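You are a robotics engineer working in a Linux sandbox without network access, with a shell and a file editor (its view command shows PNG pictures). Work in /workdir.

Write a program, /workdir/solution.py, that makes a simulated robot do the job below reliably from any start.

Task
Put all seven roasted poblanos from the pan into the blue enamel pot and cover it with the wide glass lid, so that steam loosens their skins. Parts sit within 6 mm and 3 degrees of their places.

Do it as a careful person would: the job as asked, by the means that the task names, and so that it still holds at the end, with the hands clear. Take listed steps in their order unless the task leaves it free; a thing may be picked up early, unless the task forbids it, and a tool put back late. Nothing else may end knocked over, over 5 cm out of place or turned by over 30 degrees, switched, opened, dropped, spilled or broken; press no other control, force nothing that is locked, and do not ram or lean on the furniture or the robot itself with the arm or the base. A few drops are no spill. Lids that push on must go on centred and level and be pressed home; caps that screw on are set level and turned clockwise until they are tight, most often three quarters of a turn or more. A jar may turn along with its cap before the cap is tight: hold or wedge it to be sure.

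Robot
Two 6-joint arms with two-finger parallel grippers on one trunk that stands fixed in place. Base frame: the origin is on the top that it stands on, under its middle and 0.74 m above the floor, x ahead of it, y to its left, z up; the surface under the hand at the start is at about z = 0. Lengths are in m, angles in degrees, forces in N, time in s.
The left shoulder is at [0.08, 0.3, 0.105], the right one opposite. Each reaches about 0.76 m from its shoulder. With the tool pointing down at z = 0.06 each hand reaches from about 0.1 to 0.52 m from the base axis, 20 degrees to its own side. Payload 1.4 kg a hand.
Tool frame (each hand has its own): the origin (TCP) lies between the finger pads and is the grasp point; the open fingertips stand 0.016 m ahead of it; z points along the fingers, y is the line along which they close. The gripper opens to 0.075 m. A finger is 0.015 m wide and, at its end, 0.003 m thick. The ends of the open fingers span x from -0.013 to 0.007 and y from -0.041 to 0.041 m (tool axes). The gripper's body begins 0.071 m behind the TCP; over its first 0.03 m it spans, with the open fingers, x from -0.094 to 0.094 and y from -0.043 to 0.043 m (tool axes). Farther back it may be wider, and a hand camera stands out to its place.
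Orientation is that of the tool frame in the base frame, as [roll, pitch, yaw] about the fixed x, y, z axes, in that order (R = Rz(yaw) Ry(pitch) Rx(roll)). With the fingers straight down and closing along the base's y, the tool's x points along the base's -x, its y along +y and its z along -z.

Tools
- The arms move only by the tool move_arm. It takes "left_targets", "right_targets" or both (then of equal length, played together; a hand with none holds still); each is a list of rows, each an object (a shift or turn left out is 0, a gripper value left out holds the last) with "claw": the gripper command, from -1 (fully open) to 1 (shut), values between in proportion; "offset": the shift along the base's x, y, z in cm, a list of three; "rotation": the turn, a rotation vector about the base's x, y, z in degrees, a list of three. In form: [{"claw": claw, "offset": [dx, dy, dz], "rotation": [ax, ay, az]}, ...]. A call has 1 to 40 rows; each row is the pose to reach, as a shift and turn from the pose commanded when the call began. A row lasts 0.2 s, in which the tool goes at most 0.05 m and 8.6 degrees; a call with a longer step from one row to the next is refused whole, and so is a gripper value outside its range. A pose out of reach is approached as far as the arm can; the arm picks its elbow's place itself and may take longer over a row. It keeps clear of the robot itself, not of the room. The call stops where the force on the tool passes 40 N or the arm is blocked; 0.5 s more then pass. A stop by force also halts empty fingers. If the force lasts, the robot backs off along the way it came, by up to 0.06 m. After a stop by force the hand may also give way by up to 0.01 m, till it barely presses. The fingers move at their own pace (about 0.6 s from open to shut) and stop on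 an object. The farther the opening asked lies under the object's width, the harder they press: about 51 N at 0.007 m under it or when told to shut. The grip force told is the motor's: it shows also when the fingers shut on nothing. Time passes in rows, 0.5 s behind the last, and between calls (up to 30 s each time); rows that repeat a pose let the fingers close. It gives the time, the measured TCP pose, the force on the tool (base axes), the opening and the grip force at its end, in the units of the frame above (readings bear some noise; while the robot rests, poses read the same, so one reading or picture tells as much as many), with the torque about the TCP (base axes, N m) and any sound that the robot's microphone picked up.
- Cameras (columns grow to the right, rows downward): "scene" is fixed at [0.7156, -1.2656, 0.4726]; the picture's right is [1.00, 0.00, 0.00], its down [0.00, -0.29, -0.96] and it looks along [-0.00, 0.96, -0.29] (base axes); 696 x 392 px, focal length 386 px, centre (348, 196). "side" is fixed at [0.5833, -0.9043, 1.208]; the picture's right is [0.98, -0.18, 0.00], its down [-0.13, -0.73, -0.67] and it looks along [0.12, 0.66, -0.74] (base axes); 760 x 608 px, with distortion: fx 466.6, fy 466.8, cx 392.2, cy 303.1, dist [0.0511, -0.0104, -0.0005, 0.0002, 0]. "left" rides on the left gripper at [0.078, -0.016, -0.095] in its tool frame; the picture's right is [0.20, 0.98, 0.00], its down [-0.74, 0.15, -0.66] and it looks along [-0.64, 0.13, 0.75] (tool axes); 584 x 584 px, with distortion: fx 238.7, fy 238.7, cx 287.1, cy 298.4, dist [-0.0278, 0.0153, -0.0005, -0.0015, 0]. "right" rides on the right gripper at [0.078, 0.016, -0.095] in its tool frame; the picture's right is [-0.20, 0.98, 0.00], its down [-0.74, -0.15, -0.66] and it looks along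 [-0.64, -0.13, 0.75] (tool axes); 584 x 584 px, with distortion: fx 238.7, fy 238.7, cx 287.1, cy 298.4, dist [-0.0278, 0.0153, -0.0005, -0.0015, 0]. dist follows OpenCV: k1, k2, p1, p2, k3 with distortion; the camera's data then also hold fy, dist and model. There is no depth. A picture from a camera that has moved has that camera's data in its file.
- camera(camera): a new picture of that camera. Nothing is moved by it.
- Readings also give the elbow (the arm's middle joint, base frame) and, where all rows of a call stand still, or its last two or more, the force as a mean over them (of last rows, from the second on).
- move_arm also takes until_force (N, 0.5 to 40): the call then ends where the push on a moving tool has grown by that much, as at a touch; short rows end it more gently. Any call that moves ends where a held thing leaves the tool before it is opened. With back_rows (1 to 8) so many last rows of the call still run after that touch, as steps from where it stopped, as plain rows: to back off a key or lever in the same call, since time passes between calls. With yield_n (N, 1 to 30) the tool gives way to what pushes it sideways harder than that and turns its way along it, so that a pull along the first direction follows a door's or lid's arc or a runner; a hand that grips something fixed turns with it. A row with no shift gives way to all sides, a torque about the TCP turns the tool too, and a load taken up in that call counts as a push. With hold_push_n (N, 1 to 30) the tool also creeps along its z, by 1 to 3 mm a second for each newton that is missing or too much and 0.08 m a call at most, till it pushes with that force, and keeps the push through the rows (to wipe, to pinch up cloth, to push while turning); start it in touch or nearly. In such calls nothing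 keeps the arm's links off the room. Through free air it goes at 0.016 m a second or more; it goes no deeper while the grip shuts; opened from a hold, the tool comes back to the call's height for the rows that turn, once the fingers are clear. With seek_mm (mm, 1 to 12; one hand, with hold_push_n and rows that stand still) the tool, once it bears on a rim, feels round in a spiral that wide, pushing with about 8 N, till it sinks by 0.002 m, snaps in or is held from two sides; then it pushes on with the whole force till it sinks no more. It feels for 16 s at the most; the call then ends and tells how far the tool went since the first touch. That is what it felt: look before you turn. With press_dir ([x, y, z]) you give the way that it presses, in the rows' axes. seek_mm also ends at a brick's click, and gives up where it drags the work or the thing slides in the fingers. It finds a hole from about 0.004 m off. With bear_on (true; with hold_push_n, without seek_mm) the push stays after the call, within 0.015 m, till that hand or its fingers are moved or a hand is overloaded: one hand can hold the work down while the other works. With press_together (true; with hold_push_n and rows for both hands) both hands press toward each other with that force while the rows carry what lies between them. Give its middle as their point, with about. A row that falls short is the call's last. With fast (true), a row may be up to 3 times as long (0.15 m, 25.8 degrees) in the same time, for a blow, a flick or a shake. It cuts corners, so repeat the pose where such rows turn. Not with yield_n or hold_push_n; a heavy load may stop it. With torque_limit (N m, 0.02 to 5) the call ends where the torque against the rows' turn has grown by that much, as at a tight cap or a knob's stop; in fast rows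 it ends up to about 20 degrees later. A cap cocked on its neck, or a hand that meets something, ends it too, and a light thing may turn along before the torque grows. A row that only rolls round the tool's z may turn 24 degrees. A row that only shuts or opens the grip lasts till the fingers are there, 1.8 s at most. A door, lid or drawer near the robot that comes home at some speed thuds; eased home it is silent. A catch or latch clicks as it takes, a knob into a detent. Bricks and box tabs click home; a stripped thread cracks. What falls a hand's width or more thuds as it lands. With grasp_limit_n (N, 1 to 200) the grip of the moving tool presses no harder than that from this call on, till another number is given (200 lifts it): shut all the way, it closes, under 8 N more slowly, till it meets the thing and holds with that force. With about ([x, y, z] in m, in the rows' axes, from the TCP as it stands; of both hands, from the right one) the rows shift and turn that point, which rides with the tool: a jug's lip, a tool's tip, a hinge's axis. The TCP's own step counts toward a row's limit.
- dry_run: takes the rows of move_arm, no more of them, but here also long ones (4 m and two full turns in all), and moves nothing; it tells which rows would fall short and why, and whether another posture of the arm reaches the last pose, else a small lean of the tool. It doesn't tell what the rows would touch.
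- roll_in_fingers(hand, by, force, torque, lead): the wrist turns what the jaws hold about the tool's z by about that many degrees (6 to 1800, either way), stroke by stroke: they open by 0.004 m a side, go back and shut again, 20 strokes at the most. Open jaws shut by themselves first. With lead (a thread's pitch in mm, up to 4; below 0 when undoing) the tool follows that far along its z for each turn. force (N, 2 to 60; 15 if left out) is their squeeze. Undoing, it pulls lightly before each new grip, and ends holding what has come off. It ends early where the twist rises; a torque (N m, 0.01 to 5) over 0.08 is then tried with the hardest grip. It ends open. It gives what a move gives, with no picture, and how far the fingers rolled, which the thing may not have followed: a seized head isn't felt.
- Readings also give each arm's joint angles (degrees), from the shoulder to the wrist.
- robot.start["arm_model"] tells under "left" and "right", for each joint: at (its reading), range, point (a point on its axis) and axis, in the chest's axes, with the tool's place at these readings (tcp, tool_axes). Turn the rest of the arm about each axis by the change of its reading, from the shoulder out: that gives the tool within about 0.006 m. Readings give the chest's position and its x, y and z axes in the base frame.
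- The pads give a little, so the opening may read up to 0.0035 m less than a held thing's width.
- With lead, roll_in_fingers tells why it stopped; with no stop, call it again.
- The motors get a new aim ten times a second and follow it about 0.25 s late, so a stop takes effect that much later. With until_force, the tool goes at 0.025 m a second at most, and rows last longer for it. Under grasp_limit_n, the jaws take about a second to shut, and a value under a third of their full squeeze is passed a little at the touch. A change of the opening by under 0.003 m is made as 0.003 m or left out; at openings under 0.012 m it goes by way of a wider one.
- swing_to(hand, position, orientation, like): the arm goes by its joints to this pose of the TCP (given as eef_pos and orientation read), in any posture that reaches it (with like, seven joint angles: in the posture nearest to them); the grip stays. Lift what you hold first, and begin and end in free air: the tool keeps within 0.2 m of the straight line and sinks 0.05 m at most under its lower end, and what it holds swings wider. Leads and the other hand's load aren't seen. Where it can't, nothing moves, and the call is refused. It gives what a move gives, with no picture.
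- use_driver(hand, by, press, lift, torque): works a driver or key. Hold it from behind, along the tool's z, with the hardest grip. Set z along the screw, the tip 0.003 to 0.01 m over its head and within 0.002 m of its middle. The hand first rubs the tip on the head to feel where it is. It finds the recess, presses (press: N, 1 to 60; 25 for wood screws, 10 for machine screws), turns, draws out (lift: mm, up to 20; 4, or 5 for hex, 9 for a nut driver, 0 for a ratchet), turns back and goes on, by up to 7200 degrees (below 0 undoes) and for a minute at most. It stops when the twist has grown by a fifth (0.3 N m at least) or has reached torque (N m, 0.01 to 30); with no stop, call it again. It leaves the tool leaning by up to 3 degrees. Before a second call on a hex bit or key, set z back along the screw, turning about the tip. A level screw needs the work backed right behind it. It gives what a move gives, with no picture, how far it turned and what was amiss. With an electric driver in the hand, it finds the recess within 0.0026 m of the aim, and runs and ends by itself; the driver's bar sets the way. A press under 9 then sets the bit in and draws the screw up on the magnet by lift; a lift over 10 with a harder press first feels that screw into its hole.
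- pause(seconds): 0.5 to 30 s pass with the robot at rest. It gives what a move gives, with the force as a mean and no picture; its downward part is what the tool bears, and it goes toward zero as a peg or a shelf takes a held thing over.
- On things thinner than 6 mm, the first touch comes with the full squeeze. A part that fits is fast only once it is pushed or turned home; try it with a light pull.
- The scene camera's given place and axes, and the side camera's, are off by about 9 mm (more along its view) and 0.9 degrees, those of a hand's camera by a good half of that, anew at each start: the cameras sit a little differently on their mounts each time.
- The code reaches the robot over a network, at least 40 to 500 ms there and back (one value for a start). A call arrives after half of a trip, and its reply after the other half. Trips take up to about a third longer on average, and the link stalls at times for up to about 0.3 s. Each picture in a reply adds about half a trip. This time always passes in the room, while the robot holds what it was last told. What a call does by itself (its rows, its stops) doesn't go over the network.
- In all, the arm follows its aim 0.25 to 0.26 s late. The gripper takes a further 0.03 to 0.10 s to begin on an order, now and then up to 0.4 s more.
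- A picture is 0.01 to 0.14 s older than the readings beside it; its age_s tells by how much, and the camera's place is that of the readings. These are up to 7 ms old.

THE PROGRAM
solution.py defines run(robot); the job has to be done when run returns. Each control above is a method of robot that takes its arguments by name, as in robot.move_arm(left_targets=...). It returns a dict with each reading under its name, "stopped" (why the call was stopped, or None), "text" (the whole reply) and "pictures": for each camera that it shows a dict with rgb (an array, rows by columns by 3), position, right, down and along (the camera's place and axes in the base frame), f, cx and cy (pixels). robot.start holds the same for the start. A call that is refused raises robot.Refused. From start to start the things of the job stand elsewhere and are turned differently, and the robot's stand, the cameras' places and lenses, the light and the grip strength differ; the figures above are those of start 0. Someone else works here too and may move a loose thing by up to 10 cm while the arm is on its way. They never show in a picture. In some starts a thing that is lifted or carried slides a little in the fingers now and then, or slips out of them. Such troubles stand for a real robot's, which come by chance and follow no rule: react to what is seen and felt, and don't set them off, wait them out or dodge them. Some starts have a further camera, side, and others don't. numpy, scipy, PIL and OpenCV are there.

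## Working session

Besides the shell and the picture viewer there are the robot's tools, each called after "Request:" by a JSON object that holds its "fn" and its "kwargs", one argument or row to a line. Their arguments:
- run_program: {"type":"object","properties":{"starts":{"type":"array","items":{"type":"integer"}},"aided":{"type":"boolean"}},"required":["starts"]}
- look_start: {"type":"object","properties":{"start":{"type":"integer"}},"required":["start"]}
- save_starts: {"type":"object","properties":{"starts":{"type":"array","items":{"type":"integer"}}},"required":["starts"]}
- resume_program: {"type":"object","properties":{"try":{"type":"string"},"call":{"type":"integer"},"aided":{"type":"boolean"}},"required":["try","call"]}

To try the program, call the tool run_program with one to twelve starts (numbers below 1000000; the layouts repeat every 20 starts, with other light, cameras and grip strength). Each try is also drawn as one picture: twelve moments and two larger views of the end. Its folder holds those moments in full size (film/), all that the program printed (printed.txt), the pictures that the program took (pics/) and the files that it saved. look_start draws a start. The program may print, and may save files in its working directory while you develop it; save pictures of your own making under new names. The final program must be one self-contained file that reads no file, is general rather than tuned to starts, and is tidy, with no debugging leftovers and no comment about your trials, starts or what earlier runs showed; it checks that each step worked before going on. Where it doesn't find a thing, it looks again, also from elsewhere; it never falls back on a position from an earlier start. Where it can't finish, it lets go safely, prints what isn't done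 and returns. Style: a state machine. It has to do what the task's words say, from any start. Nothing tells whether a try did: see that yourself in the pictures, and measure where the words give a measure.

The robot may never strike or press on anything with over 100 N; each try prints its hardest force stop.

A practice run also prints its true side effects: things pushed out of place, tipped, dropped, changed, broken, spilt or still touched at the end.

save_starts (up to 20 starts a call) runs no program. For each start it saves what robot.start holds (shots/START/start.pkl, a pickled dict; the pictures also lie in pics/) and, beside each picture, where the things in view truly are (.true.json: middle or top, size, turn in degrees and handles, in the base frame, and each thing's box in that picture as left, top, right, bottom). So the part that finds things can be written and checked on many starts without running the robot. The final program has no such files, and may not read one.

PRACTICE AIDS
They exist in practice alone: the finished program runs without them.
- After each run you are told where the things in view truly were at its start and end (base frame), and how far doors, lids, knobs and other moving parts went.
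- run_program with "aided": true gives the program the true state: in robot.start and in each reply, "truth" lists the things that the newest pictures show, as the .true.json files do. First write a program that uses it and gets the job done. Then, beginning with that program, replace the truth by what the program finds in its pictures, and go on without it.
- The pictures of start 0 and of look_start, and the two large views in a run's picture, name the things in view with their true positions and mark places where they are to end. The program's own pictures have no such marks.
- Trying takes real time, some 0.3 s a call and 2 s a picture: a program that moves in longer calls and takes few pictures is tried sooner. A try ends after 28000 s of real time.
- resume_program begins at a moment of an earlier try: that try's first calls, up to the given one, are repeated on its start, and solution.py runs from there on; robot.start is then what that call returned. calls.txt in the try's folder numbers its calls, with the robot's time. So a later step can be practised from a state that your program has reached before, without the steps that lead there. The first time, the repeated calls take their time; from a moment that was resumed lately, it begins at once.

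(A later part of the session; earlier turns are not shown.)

```bash
cd /workdir; cat solution.py | head -420
```

```text
"""Puts seven poblanos from the pan into the blue pot and covers it with the glass lid.

The right hand carries the poblanos. The left hand sets the lid on while the right hand's camera
watches. Everything is found with the hand cameras. Lengths are in metres, angles in radians.
"""
from collections import Counter
from itertools import product

import cv2
import numpy as np
from scipy import ndimage
from scipy.optimize import least_squares
from scipy.spatial.transform import Rotation

POBLANOS = 7
PAN_FLOOR, PAN_RIM, POBLANO_MIDDLE, POBLANO_TOP = 0.004, 0.014, 0.02, 0.037
POT_RADIUS, POT_HEIGHT, HANDLE_REACH = 0.142, 0.110, 0.178
LID_RADIUS, BAND_HEIGHT, SEAT_HEIGHT = 0.145, 0.0118, 0.102
KNOB_RADIUS, KNOB_HEIGHT = 0.0195, 0.052
OPEN_WIDTH, FINGERTIP, TRUNK_REACH, SHOULDER_RADIUS = 0.075, 0.016, 0.12, 0.058
GENTLE_GRIP, FIRM_GRIP = 13, 200
POBLANO_TRAVEL, LID_TRAVEL = 0.185, 0.207
UP = np.array([0.0, 0.0, 1.0])


# ---------------------------------------------------------------- geometry

def turn(rotvec):
    return Rotation.from_rotvec(rotvec).as_matrix()


def turn_between(start, end):
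    return Rotation.from_matrix(end @ start.T).as_rotvec()


def unit(v):
    return v / np.maximum(np.linalg.norm(v, axis=-1, keepdims=True), 1e-12)


def heading(angle):
    return np.array([np.cos(angle), np.sin(angle), 0.0])


def wrapped(angle, period=2 * np.pi):
    return (angle + period / 2) % period - period / 2


def apart(a, b):
    """Distance as seen from above."""
    return np.linalg.norm(np.asarray(a)[..., :2] - np.asarray(b)[..., :2], axis=-1)


def at_height(point, height):
    return np.array([point[0], point[1], height])


def circle(centre, radius, height, count=12):
    return at_height(centre, height) + radius * np.array([heading(2 * np.pi * i / count) for i in range(count)])


def fingers_down(yaw):
    """Tool axes with the fingers straight down and the camera facing `yaw`."""
    return turn(yaw * UP) @ np.diag([-1.0, 1.0, -1.0])


def leant(axes, lean, toward):
    """Tool axes tipped so that the fingers point more to the side `toward`."""
    return turn(lean * np.cross(heading(toward), UP)) @ axes


def facing(axes):
    return np.arctan2(axes[1, 1], axes[0, 1]) - np.pi / 2


class View:
    """A picture and the camera that took it."""

    def __init__(self, rgb, eye, axes, matrix, dist, hidden=None):
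        self.rgb, self.eye, self.axes, self.matrix, self.dist = rgb, eye, axes, matrix, dist
        self.hidden = np.zeros(rgb.shape[:2], np.uint8) if hidden is None else hidden

    @classmethod
    def of(cls, picture):
        axes = np.array([picture["right"], picture["down"], picture["along"]], float).T
        matrix = np.array([[picture["f"], 0, picture["cx"]],
                           [0, picture.get("fy", picture["f"]), picture["cy"]], [0, 0, 1.0]])
        return cls(np.asarray(picture["rgb"]), np.array(picture["position"], float),
                   Rotation.from_matrix(axes).as_matrix(), matrix,
                   np.array(picture.get("dist", np.zeros(5)), float))

    def placed(self, eye, axes):
        return View(self.rgb, eye, axes, self.matrix, self.dist, self.hidden)

    def without(self, mask):
        return View(self.rgb, self.eye, self.axes, self.matrix, self.dist, self.hidden | mask)

    def project(self, points):
        """Pixels of points; those behind or far beside the camera land far outside."""
        local = (np.asarray(points) - self.eye) @ self.axes
        depth = np.maximum(local[..., 2], 1e-6)
        x, y = local[..., 0] / depth, local[..., 1] / depth
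        r2 = x * x + y * y
        lost = r2 > 4.0
        r2 = np.minimum(r2, 4.0)
        k1, k2, p1, p2, k3 = self.dist
        radial = 1 + r2 * (k1 + r2 * (k2 + r2 * k3))
        pixels = np.stack([x * radial + 2 * p1 * x * y + p2 * (r2 + 2 * x * x),
                           y * radial + p1 * (r2 + 2 * y * y) + 2 * p2 * x * y], -1)
        pixels = pixels * np.diag(self.matrix)[:2] + self.matrix[:2, 2]
        pixels[lost] = -5000.0
        return pixels

    def rays(self, pixels):
        flat = cv2.undistortPoints(np.asarray(pixels, float).reshape(-1, 1, 2), self.matrix, self.dist)
        flat = flat.reshape(-1, 2)
        return unit(np.c_[flat, np.ones(len(flat))] @ self.axes.T)

    def inside(self, pixels, border=0):
        rows, cols = self.rgb.shape[:2]
        return ((pixels[..., 0] >= border) & (pixels[..., 0] <= cols - 1 - border)
                & (pixels[..., 1] >= border) & (pixels[..., 1] <= rows - 1 - border))

    def shows(self, pixels):
        return self.inside(pixels, 3) & (sample(self.hidden, pixels[None], 1)[0] == 0)


def sample(image, pixels, outside=None):
    """Values of an image at a two-dimensional grid of pixels."""
    grid = np.ascontiguousarray(pixels, np.float32)
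    if outside is None:
        return cv2.remap(image, grid, None, cv2.INTER_LINEAR, borderMode=cv2.BORDER_REPLICATE)
    return cv2.remap(image, grid, None, cv2.INTER_LINEAR, borderMode=cv2.BORDER_CONSTANT,
                     borderValue=outside)


class Chain:
    """Kinematics of one arm's six joints.

    `skew` (about the three wrist axes) and `rise` say how the tool truly lies against its readings.
    """

    MARGIN = np.radians(3.5)
    STRAIGHT_ELBOW = np.radians(34)

    def __init__(self, start, side):
        model = start["arm_model"][side]
        self.used = [i for i, (low, high) in enumerate(model["range"]) if high > low]
        chest = np.array(start["chest position"], float)
        self.home = np.radians(model["at"])[self.used]
        self.points = np.array(model["point"])[self.used] + chest
        self.axes = unit(np.array(model["axis"])[self.used])
        self.tcp = np.array(model["tcp"]) + chest
        self.tool = Rotation.from_matrix(np.array(model["tool_axes"]).T).as_matrix()
        limits = np.radians(model["range"])[self.used].T
        self.low, self.high = limits[0] + self.MARGIN, limits[1] - self.MARGIN
        self.low[2] = self.STRAIGHT_ELBOW
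        self.skew, self.rise = np.zeros(3), 0.0

    def links(self, joints):
        turned, shift = np.eye(3), np.zeros(3)
        points, axes = [], []
        for point, axis, step in zip(self.points, self.axes, turn(self.axes * (joints - self.home)[:, None])):
            points.append(turned @ point + shift)
            axes.append(turned @ axis)
            shift = shift + turned @ (point - step @ point)
            turned = turned @ step
        return (turned @ self.tcp + shift + self.rise * UP, turn(self.skew @ axes[3:]) @ turned @ self.tool,
                np.array(points), np.array(axes))

    def pose(self, joints):
        return self.links(joints)[:2]

    def bearing(self, point):
        return np.arctan2(point[1] - self.points[0, 1], point[0] - self.points[0, 0])

    def solve(self, position, axes, seed=None, free=False):
        """Joints for a pose, or None if it is out of reach. `free` ignores the joints' limits."""
        if seed is None:
            seed = self.seed(position, axes)
        joints = np.array(seed, float)
        for _ in range(40):
            at, tool, points, joint_axes = self.links(joints)
            error = np.r_[position - at, 0.2 * turn_between(tool, axes)]
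            if np.linalg.norm(error) < 2e-5:
                break
            jacobian = np.vstack([np.cross(joint_axes, at - points).T, 0.2 * joint_axes.T])
            step = np.linalg.solve(jacobian.T @ jacobian + 2e-5 * np.eye(6), jacobian.T @ error)
            joints += step * min(1.0, 0.4 / np.abs(step).max())
            if joints[2] < 0.3:
                break
        if free:
            return joints
        joints[5] = wrapped(joints[5])
        within = np.all(joints >= self.low) and np.all(joints <= self.high)
        return joints if within and np.linalg.norm(error) < 1e-3 else None

    def seed(self, position, axes):
        bearing, up = self.bearing(position), np.sign(self.axes[0, 2])
        return np.array([up * bearing, 0.4, 1.3, 1.2, np.pi / 2, -up * wrapped(facing(axes) - bearing)])

    def leaning(self, position, axes):
        """Joints that reach a position with the least outward lean from the given axes, or None."""
        for lean in np.radians(np.arange(0, 56, 2.5)):
            joints = self.solve(position, leant(axes, lean, self.bearing(position)))
            if joints is not None:
                return joints
        return None


# ---------------------------------------------------------------- fitting outlines to edges

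def brightness(colour):
    return colour.mean(-1)


def blueness(colour):
    red, green, blue = np.moveaxis(colour, -1, 0)
    return (blue - np.maximum(red, green)) / (blue + 12.0)


def greenness(colour):
    return (colour[..., 1] - colour[..., 0]) / (colour[..., 1] + 12.0)


def ramp(value, low, high):
    return np.clip((value - low) / (high - low), 0.0, 1.0)


def dark_inside(inner, outer):
    return ramp(np.log((brightness(outer) + 8) / (brightness(inner) + 8)), 0.05, 0.45)


def blue_inside(inner, outer):
    return ramp(blueness(inner) - blueness(outer), 0.05, 0.3)


def blue_outside(inner, outer):
    return blue_inside(outer, inner)


def any_contrast(inner, outer):
    return ramp(np.linalg.norm(inner - outer, axis=-1) / (brightness(inner + outer) + 30), 0.02, 0.14)


def steel_inside(inner, outer):
    tinted = ramp(greenness(outer) - greenness(inner), 0.01, 0.08)
    return any_contrast(inner, outer) * ramp(blueness(inner), 0.3, 0.15) * (0.6 + 0.4 * tinted)


def steel_outside(inner, outer):
    return steel_inside(outer, inner)


def find_edges(view, pixels, normals, raters, reach):
    """Edges across an outline: for each its outline point, its distance in pixels and a rating."""
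    steps = np.arange(-reach - 3, reach + 3.01, 0.5)
    image = view.rgb.astype(np.float32)
    along = normals @ np.array([[0.0, 1.0], [-1.0, 0.0]])
    grid = pixels[:, None] + steps[:, None] * normals[:, None]
    profile = np.mean([sample(image, grid + k * along[:, None]) for k in (-1.5, -0.5, 0.5, 1.5)], axis=0)
    slope = np.linalg.norm(ndimage.gaussian_filter1d(profile, 1.5, axis=1, order=1), axis=2)
    left, middle, right = slope[:, 4:-6], slope[:, 5:-5], slope[:, 6:-4]
    point, step = np.nonzero((middle > left) & (middle >= right) & (middle > 0.8))
    left, middle, right = left[point, step], middle[point, step], right[point, step]
    step = step + 5
    distance = steps[step] + 0.25 * (left - right) / (left - 2 * middle + right)
    inner = profile[point, step - 3] + profile[point, step - 4]
    outer = profile[point, step + 3] + profile[point, step + 4]
    rating = np.zeros(len(point))
    for rater in set(raters):
        mine = raters[point] == rater
        rating[mine] = rater(inner[mine] / 2, outer[mine] / 2)
    good = (rating > 0.1) & view.inside(pixels[point] + distance[:, None] * normals[point], 2)
    return point[good], distance[good], rating[good]


def best_shift(slopes, prior, edges, width):
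    """The change of parameters that lays most outline points on edges, by sampling and reweighting."""
    point, distance, rating = edges
    count, size = slopes.shape
    rows = slopes[point]
    first = np.flatnonzero(np.r_[True, np.diff(point) > 0])

    def merit(shifts):
        fit = rating * np.exp(-0.5 * ((shifts @ rows.T - distance) / width) ** 2)
        return np.maximum.reduceat(fit, first, axis=1).sum(1) - 0.004 * count * ((shifts - prior) ** 2).sum(1)

    def polish(shift):
        for spread in (2.0, 1.5, 1.0, 1.0, 1.0):
            weight = 0.5 * rating * np.exp(-0.5 * ((rows @ shift - distance) / (spread * width)) ** 2)
            shift = np.linalg.solve((rows.T * weight) @ rows + np.eye(size), rows.T @ (weight * distance) + prior)
        return shift

    picks = np.random.default_rng(0).choice(len(point), (3000, size), p=rating ** 2 / (rating ** 2).sum())
    picked = rows[picks]
    guesses = np.linalg.solve(picked.transpose(0, 2, 1) @ picked + np.eye(size),
                              picked.transpose(0, 2, 1) @ distance[picks][..., None] + prior[:, None])[..., 0]
    leaders = guesses[np.argsort(-merit(guesses))[:12]]
    shifts = np.array([polish(shift) for shift in [np.zeros(size), *leaders]])
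    return shifts[np.argmax(merit(shifts))]


def fit_outline(views, outline, guess, spread, reach):
    """Fits the parameters of an outline to the edges in one or more pictures taken alike.

    `outline(parameters)` gives pixels, outward normals and an edge rater for each point.
    Returns the parameters, the share of the visible outline that lies on edges, and the share
    of the outline that is visible.
    """
    guess, spread = np.array(guess, float), np.array(spread, float)
    values = guess.copy()
    for stage_reach, width in ((reach, 1.5), (7, 0.9), (3, 0.7), (2, None)):
        pixels, normals, raters = outline(values)
        seen = views[0].shows(pixels)
        if seen.sum() < 15:
            return values, 0.0, 0.0
        found = [find_edges(view, pixels[seen], normals[seen], raters[seen], stage_reach) for view in views]
        point, distance, rating = (np.concatenate(part) for part in zip(*found))
        if len(point) < 15:
            return values, 0.0, seen.mean()
        if width is None:
            support = np.zeros(seen.sum())
            np.maximum.at(support, point, np.minimum(2 * rating, 1.0) * (np.abs(distance) < 1.2))
            return values, support.mean(), seen.mean()
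        slopes = np.array([((outline(values + 1e-3 * step)[0] - pixels) * normals).sum(1)[seen] / 1e-3
                           for step in np.diag(spread)]).T
        order = np.argsort(point, kind="stable")
        values = values + spread * best_shift(np.clip(slopes, -300, 300), (guess - values) / spread,
                                              (point[order], distance[order], rating[order]), width)


def projected(view, points, tangents, outward):
    """Pixels and outward picture normals of points on a curve."""
    pixels = view.project(points)
    along = unit(view.project(points + 1e-4 * tangents) - pixels)
    normals = along @ np.array([[0.0, 1.0], [-1.0, 0.0]])
    side = np.sign(((view.project(points + 1e-4 * outward) - pixels) * normals).sum(1))
    return pixels, normals * side[:, None]


# ---------------------------------------------------------------- outlines of fingers, pot and lid

FULL_CIRCLE = np.linspace(0, 2 * np.pi, 72, endpoint=False)
FINGER_EDGES = [
    ((-0.0080, 0.0373, 0.011), (-0.0499, 0.0398, -0.035), (0, -1, 0), 16),
    ((0.0066, 0.0407, 0.012), (0.0066, 0.0446, -0.010), (0, 1, 0), 8),
    ((0.0066, 0.0465, -0.016), (0.0066, 0.0589, -0.046), (0, 1, 0), 12),
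    ((0.0056, 0.0390, 0.016), (0.0056, 0.0402, 0.016), (0, 0, 1), 3),
]


def joined(parts):
    return tuple(np.concatenate(column) for column in zip(*parts))


def line_edge(view, start, end, outward, count, rater):
    points = np.linspace(start, end, count)
    return (*projected(view, points, unit(np.subtract(end, start)), np.asarray(outward)), np.full(count, rater))


def ring_edge(view, centre, tilt, ring, side, rater, angles=FULL_CIRCLE):
    """The outer (side 1) or inner (side -1) contour of a ring given as radius, height and bead radius."""
    radius, height, bead = ring
    radial = np.c_[np.cos(angles), np.sin(angles), 0 * angles] @ tilt.T
    tangents = np.cross(tilt[:, 2], radial)
    core = centre + radius * radial + height * tilt[:, 2]
    outward = side * unit(np.cross(core - view.eye, tangents))
    return (*projected(view, core + bead * outward, tangents, outward), np.full(len(angles), rater))


def facing_arc(view, centre, tilt, radius):
    """Direction and half the angle of the side of a cylinder that faces the camera."""
    x, y, _ = (view.eye - centre) @ tilt
    return np.arctan2(y, x), np.arccos(min(radius / np.hypot(x, y), 0.999))


def finger_outline(view):
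    mirrors = (np.array([1, 1, 1]), np.array([1, -1, 1]))
    return joined(line_edge(view, start * mirror, end * mirror, outward * mirror, count, dark_inside)
                  for mirror in mirrors for start, end, outward, count in FINGER_EDGES)


class Round:
    """The place of a round thing: the middle of its foot and its tilt about x and y."""

    def __init__(self, values, support=0.0):
        self.values, self.support = np.array(values, float), support
        self.centre = self.values[:3]
        self.tilt = turn([self.values[3], self.values[4], 0.0])
        self.slant = np.hypot(*self.values[3:])

    def at(self, height):
        return self.centre + height * self.tilt[:, 2]


def pot_outline(view, pot, wall=True, rim=True):
    centre, tilt = pot.centre, pot.tilt
    middle, half = facing_arc(view, centre, tilt, POT_RADIUS)
    parts = []
    if rim:
        parts.append(ring_edge(view, centre, tilt, (POT_RADIUS - 0.0006, POT_HEIGHT, 0), 1, blue_inside))
    if rim and wall:
        parts.append(ring_edge(view, centre, tilt, (POT_RADIUS + 0.002, POT_HEIGHT - 0.002, 0), 1, blue_outside,
                               middle + half * np.linspace(-0.9, 0.9, 24)))
    if wall:
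        parts.append(ring_edge(view, centre, tilt, (POT_RADIUS - 0.018, 0.018, 0.018), 1, blue_inside,
                               middle + half * np.linspace(-0.9, 0.9, 40)))
        for outward in (tilt @ heading(middle - half), tilt @ heading(middle + half)):
            parts.append(line_edge(view, pot.at(0.02) + POT_RADIUS * outward, pot.at(0.08) + POT_RADIUS * outward,
                                   outward, 8, blue_inside))
    return joined(parts)


def lid_outline(view, lid, knob=True):
    centre, tilt = lid.centre, lid.tilt
    middle, half = facing_arc(view, centre, tilt, KNOB_RADIUS)
    parts = [ring_edge(view, centre, tilt, (LID_RADIUS, BAND_HEIGHT, 0), 1, steel_inside, middle + FULL_CIRCLE[9:-8]),
             ring_edge(view, centre, tilt, (0.1303, BAND_HEIGHT, 0), 1, steel_outside, middle + FULL_CIRCLE)]
    if knob:
        parts.append(ring_edge(view, centre, tilt, (KNOB_RADIUS - 0.003, 0.057, 0.003), 1, dark_inside,
```

```bash
cd /workdir/runs; sed -n 185,235p 048_start675614/calls.txt | cut -c1-170; ls 048_start675614/pics | grep png | tail -40; echo; sed -n 100,140p 048_start720137/calls.txt | cut -c1-170; ls 048_start720137/pics | grep png | wc -l
```

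```text
185 426.3 s camera
186 429.5 s move_arm
187 430.0 s camera
188 432.9 s move_arm
189 433.4 s camera
190 436.1 s move_arm
191 436.6 s camera
192 439.1 s move_arm
193 440.8 s move_arm
194 443.4 s move_arm
195 445.7 s move_arm
196 447.5 s move_arm
197 449.2 s move_arm
198 451.5 s move_arm
199 453.9 s move_arm
200 456.6 s move_arm
201 457.1 s camera
202 460.2 s move_arm
203 460.6 s camera
204 463.6 s move_arm
205 464.1 s camera
206 466.8 s move_arm
207 467.3 s camera
208 469.8 s move_arm
209 471.5 s move_arm
210 474.1 s move_arm
211 477.1 s move_arm
212 478.9 s move_arm
213 485.0 s move_arm
214 485.5 s camera
215 490.9 s move_arm
216 491.4 s camera
217 494.2 s move_arm
218 494.7 s camera
219 497.0 s move_arm
220 497.5 s camera
221 499.6 s move_arm
222 500.1 s camera
223 503.0 s move_arm
224 503.6 s camera
225 505.9 s move_arm
226 507.9 s move_arm
227 510.2 s move_arm
228 513.5 s move_arm
229 514.0 s camera
077_right.png
079_right.png
096_right.png
102_right.png
105_right.png
107_right.png
125_right.png
131_right.png
133_right.png
135_right.png
151_right.png
157_right.png
159_right.png
162_right.png
178_right.png
184_right.png
187_right.png
189_right.png
191_right.png
193_right.png
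209_right.png
214_right.png
216_right.png
219_right.png
221_right.png
223_left.png
225_left.png
227_left.png
229_left.png
240_left.png
242_left.png
245_left.png
247_left.png
254_right.png
257_right.png
259_right.png
261_right.png
263_right.png
265_right.png
270_right.png

100 196.5 s move_arm
101 198.0 s move_arm
102 198.1 s camera
103 202.0 s move_arm
104 202.1 s camera
105 204.1 s move_arm
106 204.2 s camera
107 206.2 s move_arm
108 207.9 s move_arm
109 209.3 s move_arm
110 210.8 s move_arm
111 212.2 s move_arm
112 213.7 s move_arm
113 215.1 s move_arm
114 216.6 s move_arm
115 218.0 s move_arm
116 220.9 s move_arm
117 222.3 s move_arm
118 224.0 s move_arm
119 225.8 s move_arm
120 227.5 s move_arm
121 230.6 s move_arm
122 232.0 s move_arm
123 234.0 s move_arm
124 235.5 s move_arm
125 236.9 s move_arm
126 238.4 s move_arm
127 240.2 s move_arm
128 242.1 s move_arm
129 244.8 s move_arm
130 244.9 s camera
131 249.2 s move_arm
132 249.3 s camera
133 254.0 s move_arm
134 254.2 s camera
135 256.1 s move_arm
136 256.3 s camera
137 258.4 s move_arm
138 259.9 s move_arm
139 261.4 s move_arm
140 262.8 s move_arm
53
```

```bash
cd /workdir; sed -n 880,1396p solution.py
```

```text
                              bounds=(low, high), max_nfev=40, ftol=1e-4) for roll in (-1.5, 0, 1.5)]
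        return min(fits, key=lambda fit: fit.cost).x

    def ascent(self, height):
        """Joint angles on the way straight up to a height."""
        tcp, axes = self.chain.pose(self.joints)
        steps = int(np.ceil((height - tcp[2] - 0.015) / 0.045))
        way = [self.chain.leaning(at_height(tcp, z), axes) for z in np.linspace(tcp[2], height, max(steps, 0) + 1)[1:]]
        return [joints for joints in way if joints is not None]

    def travel(self, *goals, **options):
        """Goes to the goals, rising first if the hand is low."""
        self.move(*self.ascent(self.travel_height), *goals, **options)


# ---------------------------------------------------------------- planning round the pot

class Pot:
    """What is known of the pot: its place, its handles' direction and what lies in it."""

    def __init__(self, centre):
        self.centre, self.handles, self.contents = centre, None, None

    def clearance(self, points):
        """The least distance of points from the pot and its handles."""
        offset = points - self.centre
        at_handle = True if self.handles is None else np.abs(offset @ heading(self.handles + np.pi / 2)) < 0.06
        beside = apart(offset, [0, 0]) - np.where(at_handle, HANDLE_REACH, POT_RADIUS)
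        above = offset[..., 2] - POT_HEIGHT
        return np.where(above > 0, np.hypot(np.maximum(beside, 0), above), beside).min(-1)

    @staticmethod
    def lowest(place, hull):
        """How low a body may go into the pot at a place (from its middle) and keep off its wall and floor."""
        over_wall = apart(place + hull, [0, 0]) > POT_RADIUS - 0.019
        return (np.where(over_wall, POT_HEIGHT + 0.01, 0.01) - hull[:, 2]).max()


def plan_grasp(arm, poblano, others, pot, planned=None):
    """Place and tool axes, near the `planned` ones, for taking a poblano across its widest part; or None."""
    hull = gripper_hull(OPEN_WIDTH)
    options = []
    for end, twist, along, across in product((0, np.pi), np.radians([0, -22, 22]),
                                             np.radians([0, -12, 12, -24, 24, 30]), np.radians([0, -10, 10])):
        yaw = poblano.angle + end + twist
        axes = leant(leant(fingers_down(yaw), along, yaw), across, yaw + np.pi / 2)
        change = 0 if planned is None else np.linalg.norm(turn_between(planned, axes))
        for aside in (0.0,) if twist else (0.0, -0.005, 0.005, -0.009, 0.009):
            place = poblano.centre + 0.003 * heading(poblano.angle) + aside * heading(yaw + np.pi / 2)
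            points = place + hull @ axes.T
            room = pot.clearance(points)
            low = points[points[:, 2] < POBLANO_TOP + 0.005]
            crowding = sum(max(0, 0.004 - other.distance(low).min()) for other in others)
            if room > 0.006 and apart(points, arm.chain.points[0]).min() > SHOULDER_RADIUS:
                awkward = abs(along) + 3 * (abs(across) + abs(twist)) + 30 * abs(aside) + 2.5 * min(change, 0.6)
                options.append((awkward + 40 * max(0, 0.022 - room) + 80 * crowding, place, axes))
    least, plan = np.inf, None
    for cost, place, axes in sorted(options, key=lambda option: option[0]):
        if cost >= least:
            break
        joints = arm.chain.solve(place, axes)
        if joints is not None:
            cost += 0.02 * abs(joints[5]) + 0.05 * abs(joints[5] - arm.joints[5]) + 2 * max(0, abs(joints[5]) - 1.85)
            if cost < least:
                least, plan = cost, (place, axes)
    return plan


def plan_release(arm, pot, held):
    """Joint angles down into the pot: to a free spot if there is one, near the wall, and as low as is safe."""
    every = np.s_[1::5, 1::5]
    places, patch = square_grid([0, 0], POT_RADIUS, 0)[every].reshape(-1, 3), square_grid([0, 0], 0.068, 0)
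    hull = np.r_[gripper_hull(arm.width + 0.016), circle([0, 0], 1, 0) * [0.058, 0.026, 0]]
    bearing, outward = arm.chain.bearing(pot.centre), np.linspace(-0.1, 0.1, 9)
    leans = [arm.lean_needed(pot.centre + step * heading(bearing) + 0.06 * UP) for step in outward]
    leans = np.take(leans, np.searchsorted(outward, places @ heading(bearing)), mode="clip")
    spots = []
    for yaw in bearing + np.radians(np.arange(-100, 101, 20)):
        fingers = (np.abs(patch @ heading(yaw)) < 0.018) & (np.abs(patch @ heading(yaw + np.pi / 2)) < 0.04)
        footprint = ((Poblano([0, 0, 0], yaw + held).distance(patch) < 0.004) | fingers).astype(np.float32)
        overlap = cv2.filter2D(np.maximum(pot.contents, 0), -1, footprint / footprint.sum(),
                               borderType=cv2.BORDER_CONSTANT)[every].ravel()
        costs = 20 * overlap - 22 * apart(places, [0, 0]) + 0.1 * abs(yaw - facing(arm.axes))
        for place, lean, cost, free in zip(places, leans, costs, overlap < 0.02):
            height = max(0.028 if free else 0.064, pot.lowest(place, hull @ leant(fingers_down(yaw), lean, bearing).T))
            if height < 0.09:
                spots.append((cost, height, place, yaw))
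    least, way = np.inf, None
    for cost, height, place, yaw in sorted(spots, key=lambda spot: spot[0] + 50 * spot[1])[:40]:
        if cost + 50 * height >= least:
            break
        joints = []
        for z in (POBLANO_TRAVEL, 0.15, height + 0.03, height + 0.02, height + 0.01, height):
            step = arm.chain.leaning(pot.centre + at_height(place, z), fingers_down(yaw))
            if step is None or z < pot.lowest(place, hull @ arm.chain.pose(step)[1].T) - 0.002:
                break
            joints.append(step)
            if cost + 50 * z < least:
                least, way = cost + 50 * z, list(joints)
    return way


def tilt_of(normal):
    axis = np.cross(UP, normal)
    return (unit(axis) * np.arctan2(np.linalg.norm(axis), normal[2]))[:2]


def is_seated(lid):
    return apart(lid.centre, [0, 0]) < 0.0052 and lid.centre[2] < SEAT_HEIGHT + 0.0035 and lid.slant < 0.026


# ---------------------------------------------------------------- the job

class Job:
    """A state machine: each state does one step, checks it and names the next state."""

    POBLANO_AREAS = [(0.39, -0.28), (0.42, -0.14), (0.26, -0.3), (0.36, -0.42), (0.22, -0.1), (0.5, -0.3)]
    POT_AREAS = [(0.33, 0.05), (0.33, -0.1), (0.3, 0.2), (0.45, 0.0), (0.22, 0.0)]
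    LID_AREAS = [(0.4, 0.41), (0.35, 0.28), (0.3, 0.5), (0.45, 0.2), (0.3, 0.1)]
    WIDE, CLOSE = 0.14, 0.07
    MOST_VISITS = {"survey": 80, "approach": 60, "recover": 20, "watch_pot": 12, "find_lid": 12, "recover_lid": 8}

    def __init__(self, robot):
        self.robot = robot
        self.left, self.right = Arm(robot, "left", LID_TRAVEL), Arm(robot, "right", POBLANO_TRAVEL)
        self.visits, self.came_from, self.failed_watches = Counter(), None, 0
        self.pot = self.pot_seen = None
        self.tried_at, self.taken_from, self.areas, self.searches = [], [], [], 0
        self.waiting, self.target, self.plan = [], None, None
        self.lid = self.lid_place = self.lid_in_hand = self.lid_seen = None
        self.delivered, self.lost_one, self.covering, self.covered = 0, False, False, False

    def run(self):
        state = "raise_hands"
        while state:
            self.visits[state] += 1
            if self.visits[state] > self.MOST_VISITS.get(state, 40):
                state = self.give_up(f"too many tries to {state.replace('_', ' ')}")
                break
            try:
                following = getattr(self, state)()
            except (Trouble, self.robot.Refused):
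                following = "recover_lid" if self.covering else "recover"
            self.came_from, state = state, following

    def give_up(self, reason):
        for arm in (self.right, self.left):
            for _ in range(3):
                try:
                    if arm.holds():
                        arm.put_back()
                    arm.travel()
                    break
                except (Trouble, self.robot.Refused):
                    continue
        print(f"Not done, because {reason}: {self.delivered} of {POBLANOS} poblanos are known to be in the pot, "
              f"and it is {'' if self.covered else 'not '}covered.")

    # ------------------------------------------------------------ getting ready

    def raise_hands(self):
        for arm in (self.left, self.right):
            arm.move(*arm.ascent(0.23), pace=0.03, claw=-1)
        self.left.move(self.lid_viewpoint(self.LID_AREAS[0]))
        self.left.calibrate()
        self.right.move(self.pot_viewpoint(self.POT_AREAS[0]))
        self.right.calibrate()
        return "find_pot"

    def pot_viewpoint(self, place):
        eye = at_height(place, 0.34) - 0.16 * heading(self.right.chain.bearing(place))
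        return self.right.viewpoint(circle(place, 0.18, POT_HEIGHT), eye, 0.18)

    def find_pot(self):
        for place in ([self.pot.centre] if self.pot else []) + self.POT_AREAS:
            self.right.travel(self.pot_viewpoint(place))
            if self.note_pot():
                return "watch_pot" if self.covering else "carry" if self.right.holds() else "approach"
        return self.give_up("the pot was not found")

    def note_pot(self):
        """Looks at the pot with the right camera. Tells whether it is there."""
        view = self.right.look()
        seen = find_pot(view, self.pot.centre if self.pot else None)
        if seen is None:
            return False
        self.pot = self.pot or Pot(seen.centre)
        handles = handle_direction(view, seen)
        if handles is not None:
            self.pot.handles = handles
        if not self.right.holds():
            contents = pot_contents(view, seen)
            if self.lost_one and area_gained(self.pot.contents, contents) > 0.0018:
                self.delivered += 1
            self.pot.contents, self.lost_one = contents, False
        self.pot.centre = self.right.level_by(seen).centre
        return True

    # ------------------------------------------------------------ the poblanos

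    def poblanos_near(self, place, reach):
        return [poblano for poblano in find_poblanos(self.right.look(), place, reach, self.pot.centre)
                if poblano.centre[0] > TRUNK_REACH and apart(poblano.centre, self.right.chain.points[0]) > 0.1]

    def least_match(self):
        """How well a poblano has to match; less when the search for a missing one is repeated."""
        return 0.7 - 0.05 * max(self.searches - 1, 0)

    def survey(self):
        """Looks for poblanos outside the pot: where they are likely, and everywhere while some are missing."""
        if not self.areas:
            self.searches += 1
            if self.searches > (1 if self.delivered >= POBLANOS else 3):
                self.covering = True
                return "watch_pot"
            if self.taken_from:
                pan = np.mean(self.taken_from, axis=0)
                self.areas += [(pan, self.WIDE), (self.pot.centre + 0.2 * unit(pan - self.pot.centre), self.WIDE)]
            if self.delivered < POBLANOS:
                self.areas += [(place, self.WIDE) for place in self.POBLANO_AREAS]
        place, radius = self.areas.pop(0)
        eye = at_height(place, 0.26 + 0.6 * radius)
        self.right.travel(self.right.viewpoint(circle(place, radius, POBLANO_MIDDLE), eye, 0.21))
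        found = self.poblanos_near(place, radius + 0.14)
        self.waiting = [poblano for poblano in found if poblano.match > self.least_match()]
        if not self.waiting and radius == self.WIDE:
            self.areas[:0] = [(poblano.centre, self.CLOSE) for poblano in found[:2] if poblano.match > 0.55]
        return "approach" if self.waiting else "survey"

    def approach(self):
        """Comes down over the next poblano in two stages, looking again at each."""
        arm = self.right
        if not self.waiting:
            return "survey"
        target = max(self.waiting, key=lambda poblano: poblano.match)
        self.waiting.remove(target)
        plan, distance = plan_grasp(arm, target, self.waiting, self.pot), 0.085
        for looks in range(1, 6):
            self.target = target
            if plan is None:
                at_pot = apart(target.centre, self.pot.centre) < POT_RADIUS + 0.1
                return "make_room" if at_pot and self.visits["make_room"] < 2 else "approach"
            place, axes = plan
            above = place - distance * axes[:, 2]
            hover = arm.reach(above, axes)
            if apart(above, arm.tcp) > 0.09 or abs(hover[5] - arm.joints[5]) > 0.6:
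                arm.travel(arm.reach(at_height(above, POBLANO_TRAVEL - 0.015), fingers_down(facing(axes))), hover)
            else:
                arm.move(hover, pace=0.02)
            others = self.poblanos_near(target.centre, 0.16)
            clear = [poblano for poblano in others if poblano.match > self.least_match() - 0.06]
            if not clear:
                return "survey"
            target = min(clear, key=lambda poblano: apart(poblano.centre, target.centre))
            others.remove(target)
            self.waiting = [poblano for poblano in self.waiting if apart(poblano.centre, target.centre) > 0.035]
            plan = plan_grasp(arm, target, others, self.pot, axes)
            if plan is not None:
                shift, twist = apart(plan[0], place), np.linalg.norm(turn_between(axes, plan[1]))
                near = shift < 0.03 and twist < 0.5
                if near and looks > 3 or distance < 0.05 and shift < 0.012 and twist < 0.3:
                    self.target, self.plan = target, plan
                    return "grasp"
                distance = 0.047 if near else 0.085
        return "approach"

    def make_room(self):
        """Pushes the pot a little, with shut fingers, away from a poblano that lies against it."""
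        arm, away = self.right, unit(at_height(self.pot.centre - self.target.centre, 0))
        axes = fingers_down(np.arctan2(away[1], away[0]))
        start = self.pot.centre - (HANDLE_REACH + 0.025) * away + 0.1 * UP
        touch = start + (self.pot.clearance(start[None]) - 0.007) * away
        arm.travel(arm.reach(at_height(start, POBLANO_TRAVEL), axes), claw=1, grasp_limit_n=GENTLE_GRIP)
        arm.move(arm.reach(start, axes), pace=0.02)
        arm.move(arm.reach(touch + 0.045 * away, axes), pace=0.008, touching=True)
        self.pot.centre = self.pot.centre + ((arm.tcp - touch) @ away) * away
        arm.move(arm.reach(touch, axes), pace=0.02)
        self.areas.insert(0, (self.target.centre, self.CLOSE))
        return "inspect_pot"

    def grasp(self):
        """Puts the fingertips lightly down on both sides of the poblano and shuts them gently on its widest part."""
        arm, (place, axes) = self.right, self.plan
        place = at_height(place, PAN_FLOOR - (gripper_hull(OPEN_WIDTH) @ axes[2]).min())
        side = (0, 1, -1)[sum(apart(place, earlier) < 0.03 for earlier in self.tried_at) % 3]
        self.tried_at.append(place)
        arm.touch_down(place, axes)
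        if side:
            self.draw_aside(place, axes, side * (self.pot.centre - place))
        if arm.tcp[2] > place[2] + 0.018:
            return "recover"
        if not side:
            arm.rests_at(place[2])
        arm.grip(GENTLE_GRIP)
        on_taper, with_pan_rim = 0.037 < arm.width < 0.046, arm.width > 0.0502
        if not side and (on_taper or with_pan_rim):
            place = place + (0.008 * heading(self.target.angle) + 0.003 * UP if on_taper else 0.013 * UP)
            place[2] = max(place[2], arm.tcp[2] + 0.002)
            arm.set_fingers(OPEN_WIDTH)
            arm.settle(arm.reach(place, axes), 0.002, pace=0.008)
            arm.grip(GENTLE_GRIP)
        return "lift" if arm.holds() else "recover"

    def draw_aside(self, place, axes, direction):
        """Shifts a poblano that was missed before, so that a finger fits between it and a rim or a neighbour."""
        arm, across = self.right, unit(at_height(axes[:, 1], 0))
        aside = place + 0.02 * np.sign(across @ direction) * across
        over = np.clip(place[2] + PAN_RIM, arm.tcp[2] + 0.001, arm.tcp[2] + PAN_RIM + 0.001)
        arm.settle(arm.reach(at_height(place, over), axes), 0.002, pace=0.008)
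        arm.set_fingers(0.06, GENTLE_GRIP)
        for height in (over, max(over - 0.02, place[2] - 0.006)):
            arm.move(arm.reach(at_height(aside, height), axes), pace=0.008, touching=True)
        arm.relax()

    def lift(self):
        arm = self.right
        arm.move(*arm.ascent(arm.tcp[2] + 0.05), pace=0.02)
        if not arm.holds():
            return "recover"
        self.taken_from.append(self.tried_at.pop())
        return "carry"

    def over_pot(self):
        arm = self.right
        bearing = arm.chain.bearing(self.pot.centre)
        roll = np.clip(wrapped(facing(arm.axes) - bearing), -1.6, 1.6)
        return arm.reach(self.pot.centre - 0.045 * heading(bearing) + POBLANO_TRAVEL * UP, fingers_down(bearing + roll))

    def carry(self):
        """Brings the poblano over the pot and checks the pot's place, from farther back if it has to."""
        expected = self.pot.centre
        self.right.travel(self.over_pot(), pace=0.028)
        if not self.right.holds():
            return "recover"
        if not self.note_pot() and self.came_from != "find_pot":
            return "find_pot"
        return "release" if apart(expected, self.pot.centre) < 0.04 else "carry"

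    def release(self):
        arm = self.right
        way = plan_release(arm, self.pot, np.pi * round((self.target.angle - facing(self.plan[1])) / np.pi))
        if way is None:
            return self.give_up("no place in the pot is within reach")
        arm.move(*way, pace=0.025)
        if not arm.holds():
            return "recover"
        self.delivered += 1
        self.areas, self.searches = [], 0
        arm.set_fingers(arm.width + 0.016, GENTLE_GRIP)
        arm.move(*way[-2::-1], pace=0.03)
        return "inspect_pot"

    def inspect_pot(self):
        self.right.travel(self.over_pot(), claw=-1, grasp_limit_n=FIRM_GRIP)
        return "approach" if self.note_pot() else "find_pot"

    def recover(self):
        """After a stop, a missed grip or a slip: carries on if the poblano is still held, else looks for it."""
        arm = self.right
        if arm.shut:
            arm.grip(GENTLE_GRIP)
            if arm.holds():
                return "carry"
            self.lost_one = apart(arm.tcp, self.pot.centre) < POT_RADIUS + 0.1 and arm.tcp[2] > 0.09
            arm.set_fingers(0.05)
        self.waiting, self.areas, self.searches = [], [(arm.tcp, self.WIDE)], 0
        arm.travel()
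        return "inspect_pot" if self.pot else "find_pot"

    # ------------------------------------------------------------ the lid

    def watch_pot(self):
        """Brings the right camera to where it sees the pot and the space above; elsewhere after a failed look."""
        centre, sight = self.pot.centre, heading((1.4, 1.6, 1.2)[self.failed_watches % 3])
        points = np.r_[circle(centre, LID_RADIUS, 0.15), circle(centre, POT_RADIUS, 0)]
        self.right.travel(self.right.viewpoint(points, at_height(centre, 0.33) - 0.32 * sight, 0.22))
        self.pot_seen = find_pot(self.right.look(), centre)
        if self.pot_seen is None:
            self.failed_watches += 1
            return "find_pot"
        self.pot.centre = self.pot_seen.centre
        if apart(centre, self.pot.centre) > 0.04:
            return "watch_pot"
        return "seat_lid" if self.left.holds() else "find_lid"

    def lid_viewpoint(self, place):
        eye = at_height(place, 0.33) - 0.22 * heading(self.left.chain.bearing(place))
        return self.left.viewpoint(circle(place, 0.2, 0.04), eye, 0.19)

    def find_lid(self):
        for place in ([self.lid.centre] if self.lid else []) + self.LID_AREAS + [self.pot.centre]:
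            self.left.travel(self.lid_viewpoint(place))
            lid = find_lid(self.left.look(), place, self.pot.centre)
            if lid:
                on_table = lid.slant < 0.14 and lid.centre[2] < 0.03
                self.lid = self.left.level_by(lid) if on_table else lid
                if on_table or self.lid_place is None:
                    self.lid_place = self.lid.centre
                return "take_lid"
        return self.give_up("the lid was not found")

    def lid_grip_axes(self):
        """Tool axes, for a level lid, with just the lean that lets the hand lift it and carry it over the pot."""
        places = [at_height(place, LID_TRAVEL) for place in (self.lid.centre, self.lid_place, self.pot.centre)]
        lean = max(self.left.lean_needed(place) for place in places)
        bearing = self.left.chain.bearing(self.lid.centre)
        return leant(fingers_down(bearing), max(lean + 0.06, 0.3), bearing)

    def take_lid(self):
        """Brings the fingers round the knob in three stages, looking again at each, and shuts them."""
        arm, upright, distance = self.left, self.lid_grip_axes(), 0.1
        for _ in range(9):
            axes, knob = self.lid.tilt @ upright, self.lid.at(KNOB_HEIGHT + 0.002)
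            arm.move(arm.reach(knob - distance * axes[:, 2], axes), pace=0.04 if distance > 0.05 else 0.012)
            lid = fit_lid(arm.look(), self.lid.values)
            if lid is None:
                return "find_lid"
            self.lid, seen = lid, lid.at(KNOB_HEIGHT + 0.002)
            if distance == 0 and np.linalg.norm(seen - arm.tcp) < 0.004:
                arm.grip(FIRM_GRIP)
                self.lid_in_hand = arm.axes.T @ (lid.at(KNOB_HEIGHT) - arm.tcp), arm.axes.T @ lid.tilt
                return "lift_lid" if arm.holds() else "recover_lid"
            if np.linalg.norm(seen - knob) < 0.015:
                distance = 0.04 if distance > 0.05 else 0
            else:
                distance = 0.1
        return "find_lid"

    def held_lid(self):
        """Where the lid should be by the left arm's readings."""
        normal = self.left.axes @ self.lid_in_hand[1][:, 2]
        return Round([*(self.left.tcp + self.left.axes @ self.lid_in_hand[0] - KNOB_HEIGHT * normal),
                      *tilt_of(normal)])

    def lid_over(self, place):
        """Joints that hold the lid level over a place, higher than the pot."""
        arm = self.left
        axes = self.held_lid().tilt.T @ arm.axes
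        axes = turn((arm.chain.bearing(place) - facing(axes)) * UP) @ axes
        return arm.reach(at_height(place, LID_TRAVEL) - axes @ self.lid_in_hand[0], axes)

    def lift_lid(self):
        """Lifts the lid and holds it beside the pot."""
        arm = self.left
        arm.move(*arm.ascent(min(arm.tcp[2] + 0.04, LID_TRAVEL)), pace=0.012)
        arm.settle(self.lid_over(self.held_lid().centre), 0.008, pace=0.02)
        if apart(self.held_lid().centre, self.lid_place) > 0.03:
            arm.move(self.lid_over(self.lid_place), pace=0.02)
        return "watch_pot" if arm.holds() else "recover_lid"

    def lid_on_pot(self, guess, knob=False):
        """The lid as the right camera sees it, relative to the pot; or None."""
        view = self.right.look()
        pot, lid = refit_pot_wall(view, self.pot_seen), fit_lid(view, guess, knob)
        if pot is None or lid is None:
            self.failed_watches += 1
            return None
        self.pot_seen, self.lid_seen = pot, lid
        return Round([*((lid.centre - pot.centre) @ pot.tilt), *tilt_of(lid.tilt[:, 2] @ pot.tilt)])

    def seat_lid(self):
        """Carries the lid over the pot, centres and levels it by sight and lowers it until it is home.

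        A lid that stays caught on the rim is raised again and aimed a little away from its high side.
        """
        arm, views_apart, middle, pushes = self.left, np.zeros(5), np.zeros(3), 0
        arm.move(self.lid_over(self.pot.centre), pace=0.02)
        for _ in range(18):
            held = self.held_lid()
            lid = self.lid_on_pot(held.values + views_apart)
            if lid is None or not arm.holds():
                break
            if is_seated(lid):
                return "let_go_of_lid"
            views_apart = self.lid_seen.values - held.values
            off, edge = apart(lid.centre, middle), lid.centre[2] - LID_RADIUS * lid.slant
            if pushes == 2:
                middle, height = 0.0012 * unit(at_height(lid.tilt[:, 2], 0)), POT_HEIGHT + 0.012
            elif off < 0.002 and lid.slant < 0.03 or edge < POT_HEIGHT + 0.001 and off < 0.007:
                height = SEAT_HEIGHT - 0.01
            else:
                height = POT_HEIGHT + (0.012 if off < 0.03 and lid.slant < 0.1 else 0.03)
            pushes = pushes + 1 if height < POT_HEIGHT else 0
            goal = held.centre + lid.tilt.T @ (arm.tcp - held.centre) + at_height(middle, height) - lid.centre
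            arm.move(arm.reach(goal, lid.tilt.T @ arm.axes), pace=0.008, touching=pushes > 0)
        return "recover_lid"

    def let_go_of_lid(self):
        self.lid = self.held_lid()
        self.left.let_go()
        self.left.travel(self.lid_viewpoint(self.LID_AREAS[0]))
        return "check_cover"

    def check_cover(self):
        lid = self.lid_on_pot(self.lid_seen.values, knob=True)
        if lid is None or not is_seated(lid):
            return "find_lid"
        self.covered = True
        return None if self.delivered >= POBLANOS else self.give_up("no further poblano was found")

    def recover_lid(self):
        """After a stop or a slip: carries on while the lid is held, takes it anew if that did not help."""
        arm = self.left
        if arm.shut:
            arm.grip(FIRM_GRIP)
            if arm.holds() and self.visits["recover_lid"] % 2:
                return "lift_lid"
            if arm.holds():
                arm.put_back()
            else:
                self.lid = self.held_lid()
                arm.let_go()
        return "find_lid" if self.pot_seen else "watch_pot"


def run(robot):
    Job(robot).run()
```

```bash
cd /workdir/runs; cat > /tmp/mont.py <<'E'
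import sys,glob,os
from PIL import Image, ImageDraw
def mont(d,names,out,cols=4,sz=440):
    ims=[]
    for n in names:
        im=Image.open(f"{d}/pics/{n}").convert("RGB").resize((sz,sz)); ImageDraw.Draw(im).text((5,5),n,fill=(255,255,0)); ims.append(im)
    rows=(len(ims)+cols-1)//cols
    m=Image.new("RGB",(cols*sz,rows*sz))
    for i,im in enumerate(ims): m.paste(im,((i%cols)*sz,(i//cols)*sz))
    m.save(out)
def names(d): return sorted(os.path.basename(p) for p in glob.glob(f"{d}/pics/*.png"))
d="048_start675614"; n=[x for x in names(d) if 223<=int(x[:3])<=254]; print(n); mont(d,n,"/tmp/m_675614.png",cols=3,sz=480)
d="048_start720137"; n=names(d); print(n)
d="048_start719027"; n=names(d); print(n)
E
python /tmp/mont.py; grep -n camera 048_start720137/calls.txt | awk '{print $1}' | cut -d: -f2 | tr '\n' ' '; echo; grep -n camera 048_start719027/calls.txt | awk '{print $1}' | cut -d: -f2 | tr '\n' ' '
```

```text
['223_left.png', '225_left.png', '227_left.png', '229_left.png', '240_left.png', '242_left.png', '245_left.png', '247_left.png', '254_right.png']
['000_left.png', '000_right.png', '000_scene.png', '000_side.png', '005_left.png', '007_right.png', '010_right.png', '013_right.png', '015_right.png', '018_right.png', '036_right.png', '043_right.png', '046_right.png', '048_right.png', '066_right.png', '072_right.png', '075_right.png', '077_right.png', '094_right.png', '100_right.png', '103_right.png', '105_right.png', '121_right.png', '127_right.png', '129_right.png', '132_right.png', '159_right.png', '161_right.png', '164_right.png', '166_right.png', '188_right.png', '194_right.png', '196_right.png', '198_right.png', '214_right.png', '219_right.png', '221_right.png', '224_right.png', '226_right.png', '242_right.png', '248_right.png', '250_right.png', '252_right.png',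 '254_right.png', '257_left.png', '259_left.png', '261_left.png', '263_left.png', '273_right.png', '275_right.png', '277_right.png', '279_right.png', '284_right.png']
['000_left.png', '000_right.png', '000_scene.png', '000_side.png', '005_left.png', '007_right.png', '010_right.png', '013_right.png', '015_right.png', '018_right.png', '036_right.png', '043_right.png', '046_right.png', '048_right.png', '066_right.png', '073_right.png', '075_right.png', '077_right.png', '095_right.png', '101_right.png', '104_right.png', '106_right.png', '124_right.png', '131_right.png', '134_right.png', '136_right.png', '152_right.png', '157_right.png', '160_right.png', '162_right.png', '164_right.png', '180_right.png', '186_right.png', '188_right.png', '190_right.png', '211_right.png', '213_right.png', '215_right.png', '218_right.png', '243_right.png', '245_right.png', '247_right.png', '249_right.png', '274_right.png', '279_right.png', '282_right.png', '284_right.png', '286_right.png', '288_left.png', '290_left.png', '292_left.png', '295_left.png', '301_right.png', '303_right.png', '305_right.png', '307_right.png', '309_right.png', '311_right.png', '317_right.png']
4 6 8 10 12 14 28 33 35 37 51 56 58 60 74 79 81 83 97 102 104 106 130 132 134 136 156 161 163 165 179 184 186 188 190 205 210 212 214 216 218 220 222 224 233 235 237 239 244 
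4 6 8 10 12 14 28 33 35 37 51 56 58 60 74 79 81 83 98 104 106 108 122 127 129 131 133 147 152 154 156 175 177 179 181 204 206 208 210 233 238 240 242 244 246 248 250 252 258 260 262 264 266 268 273 
```

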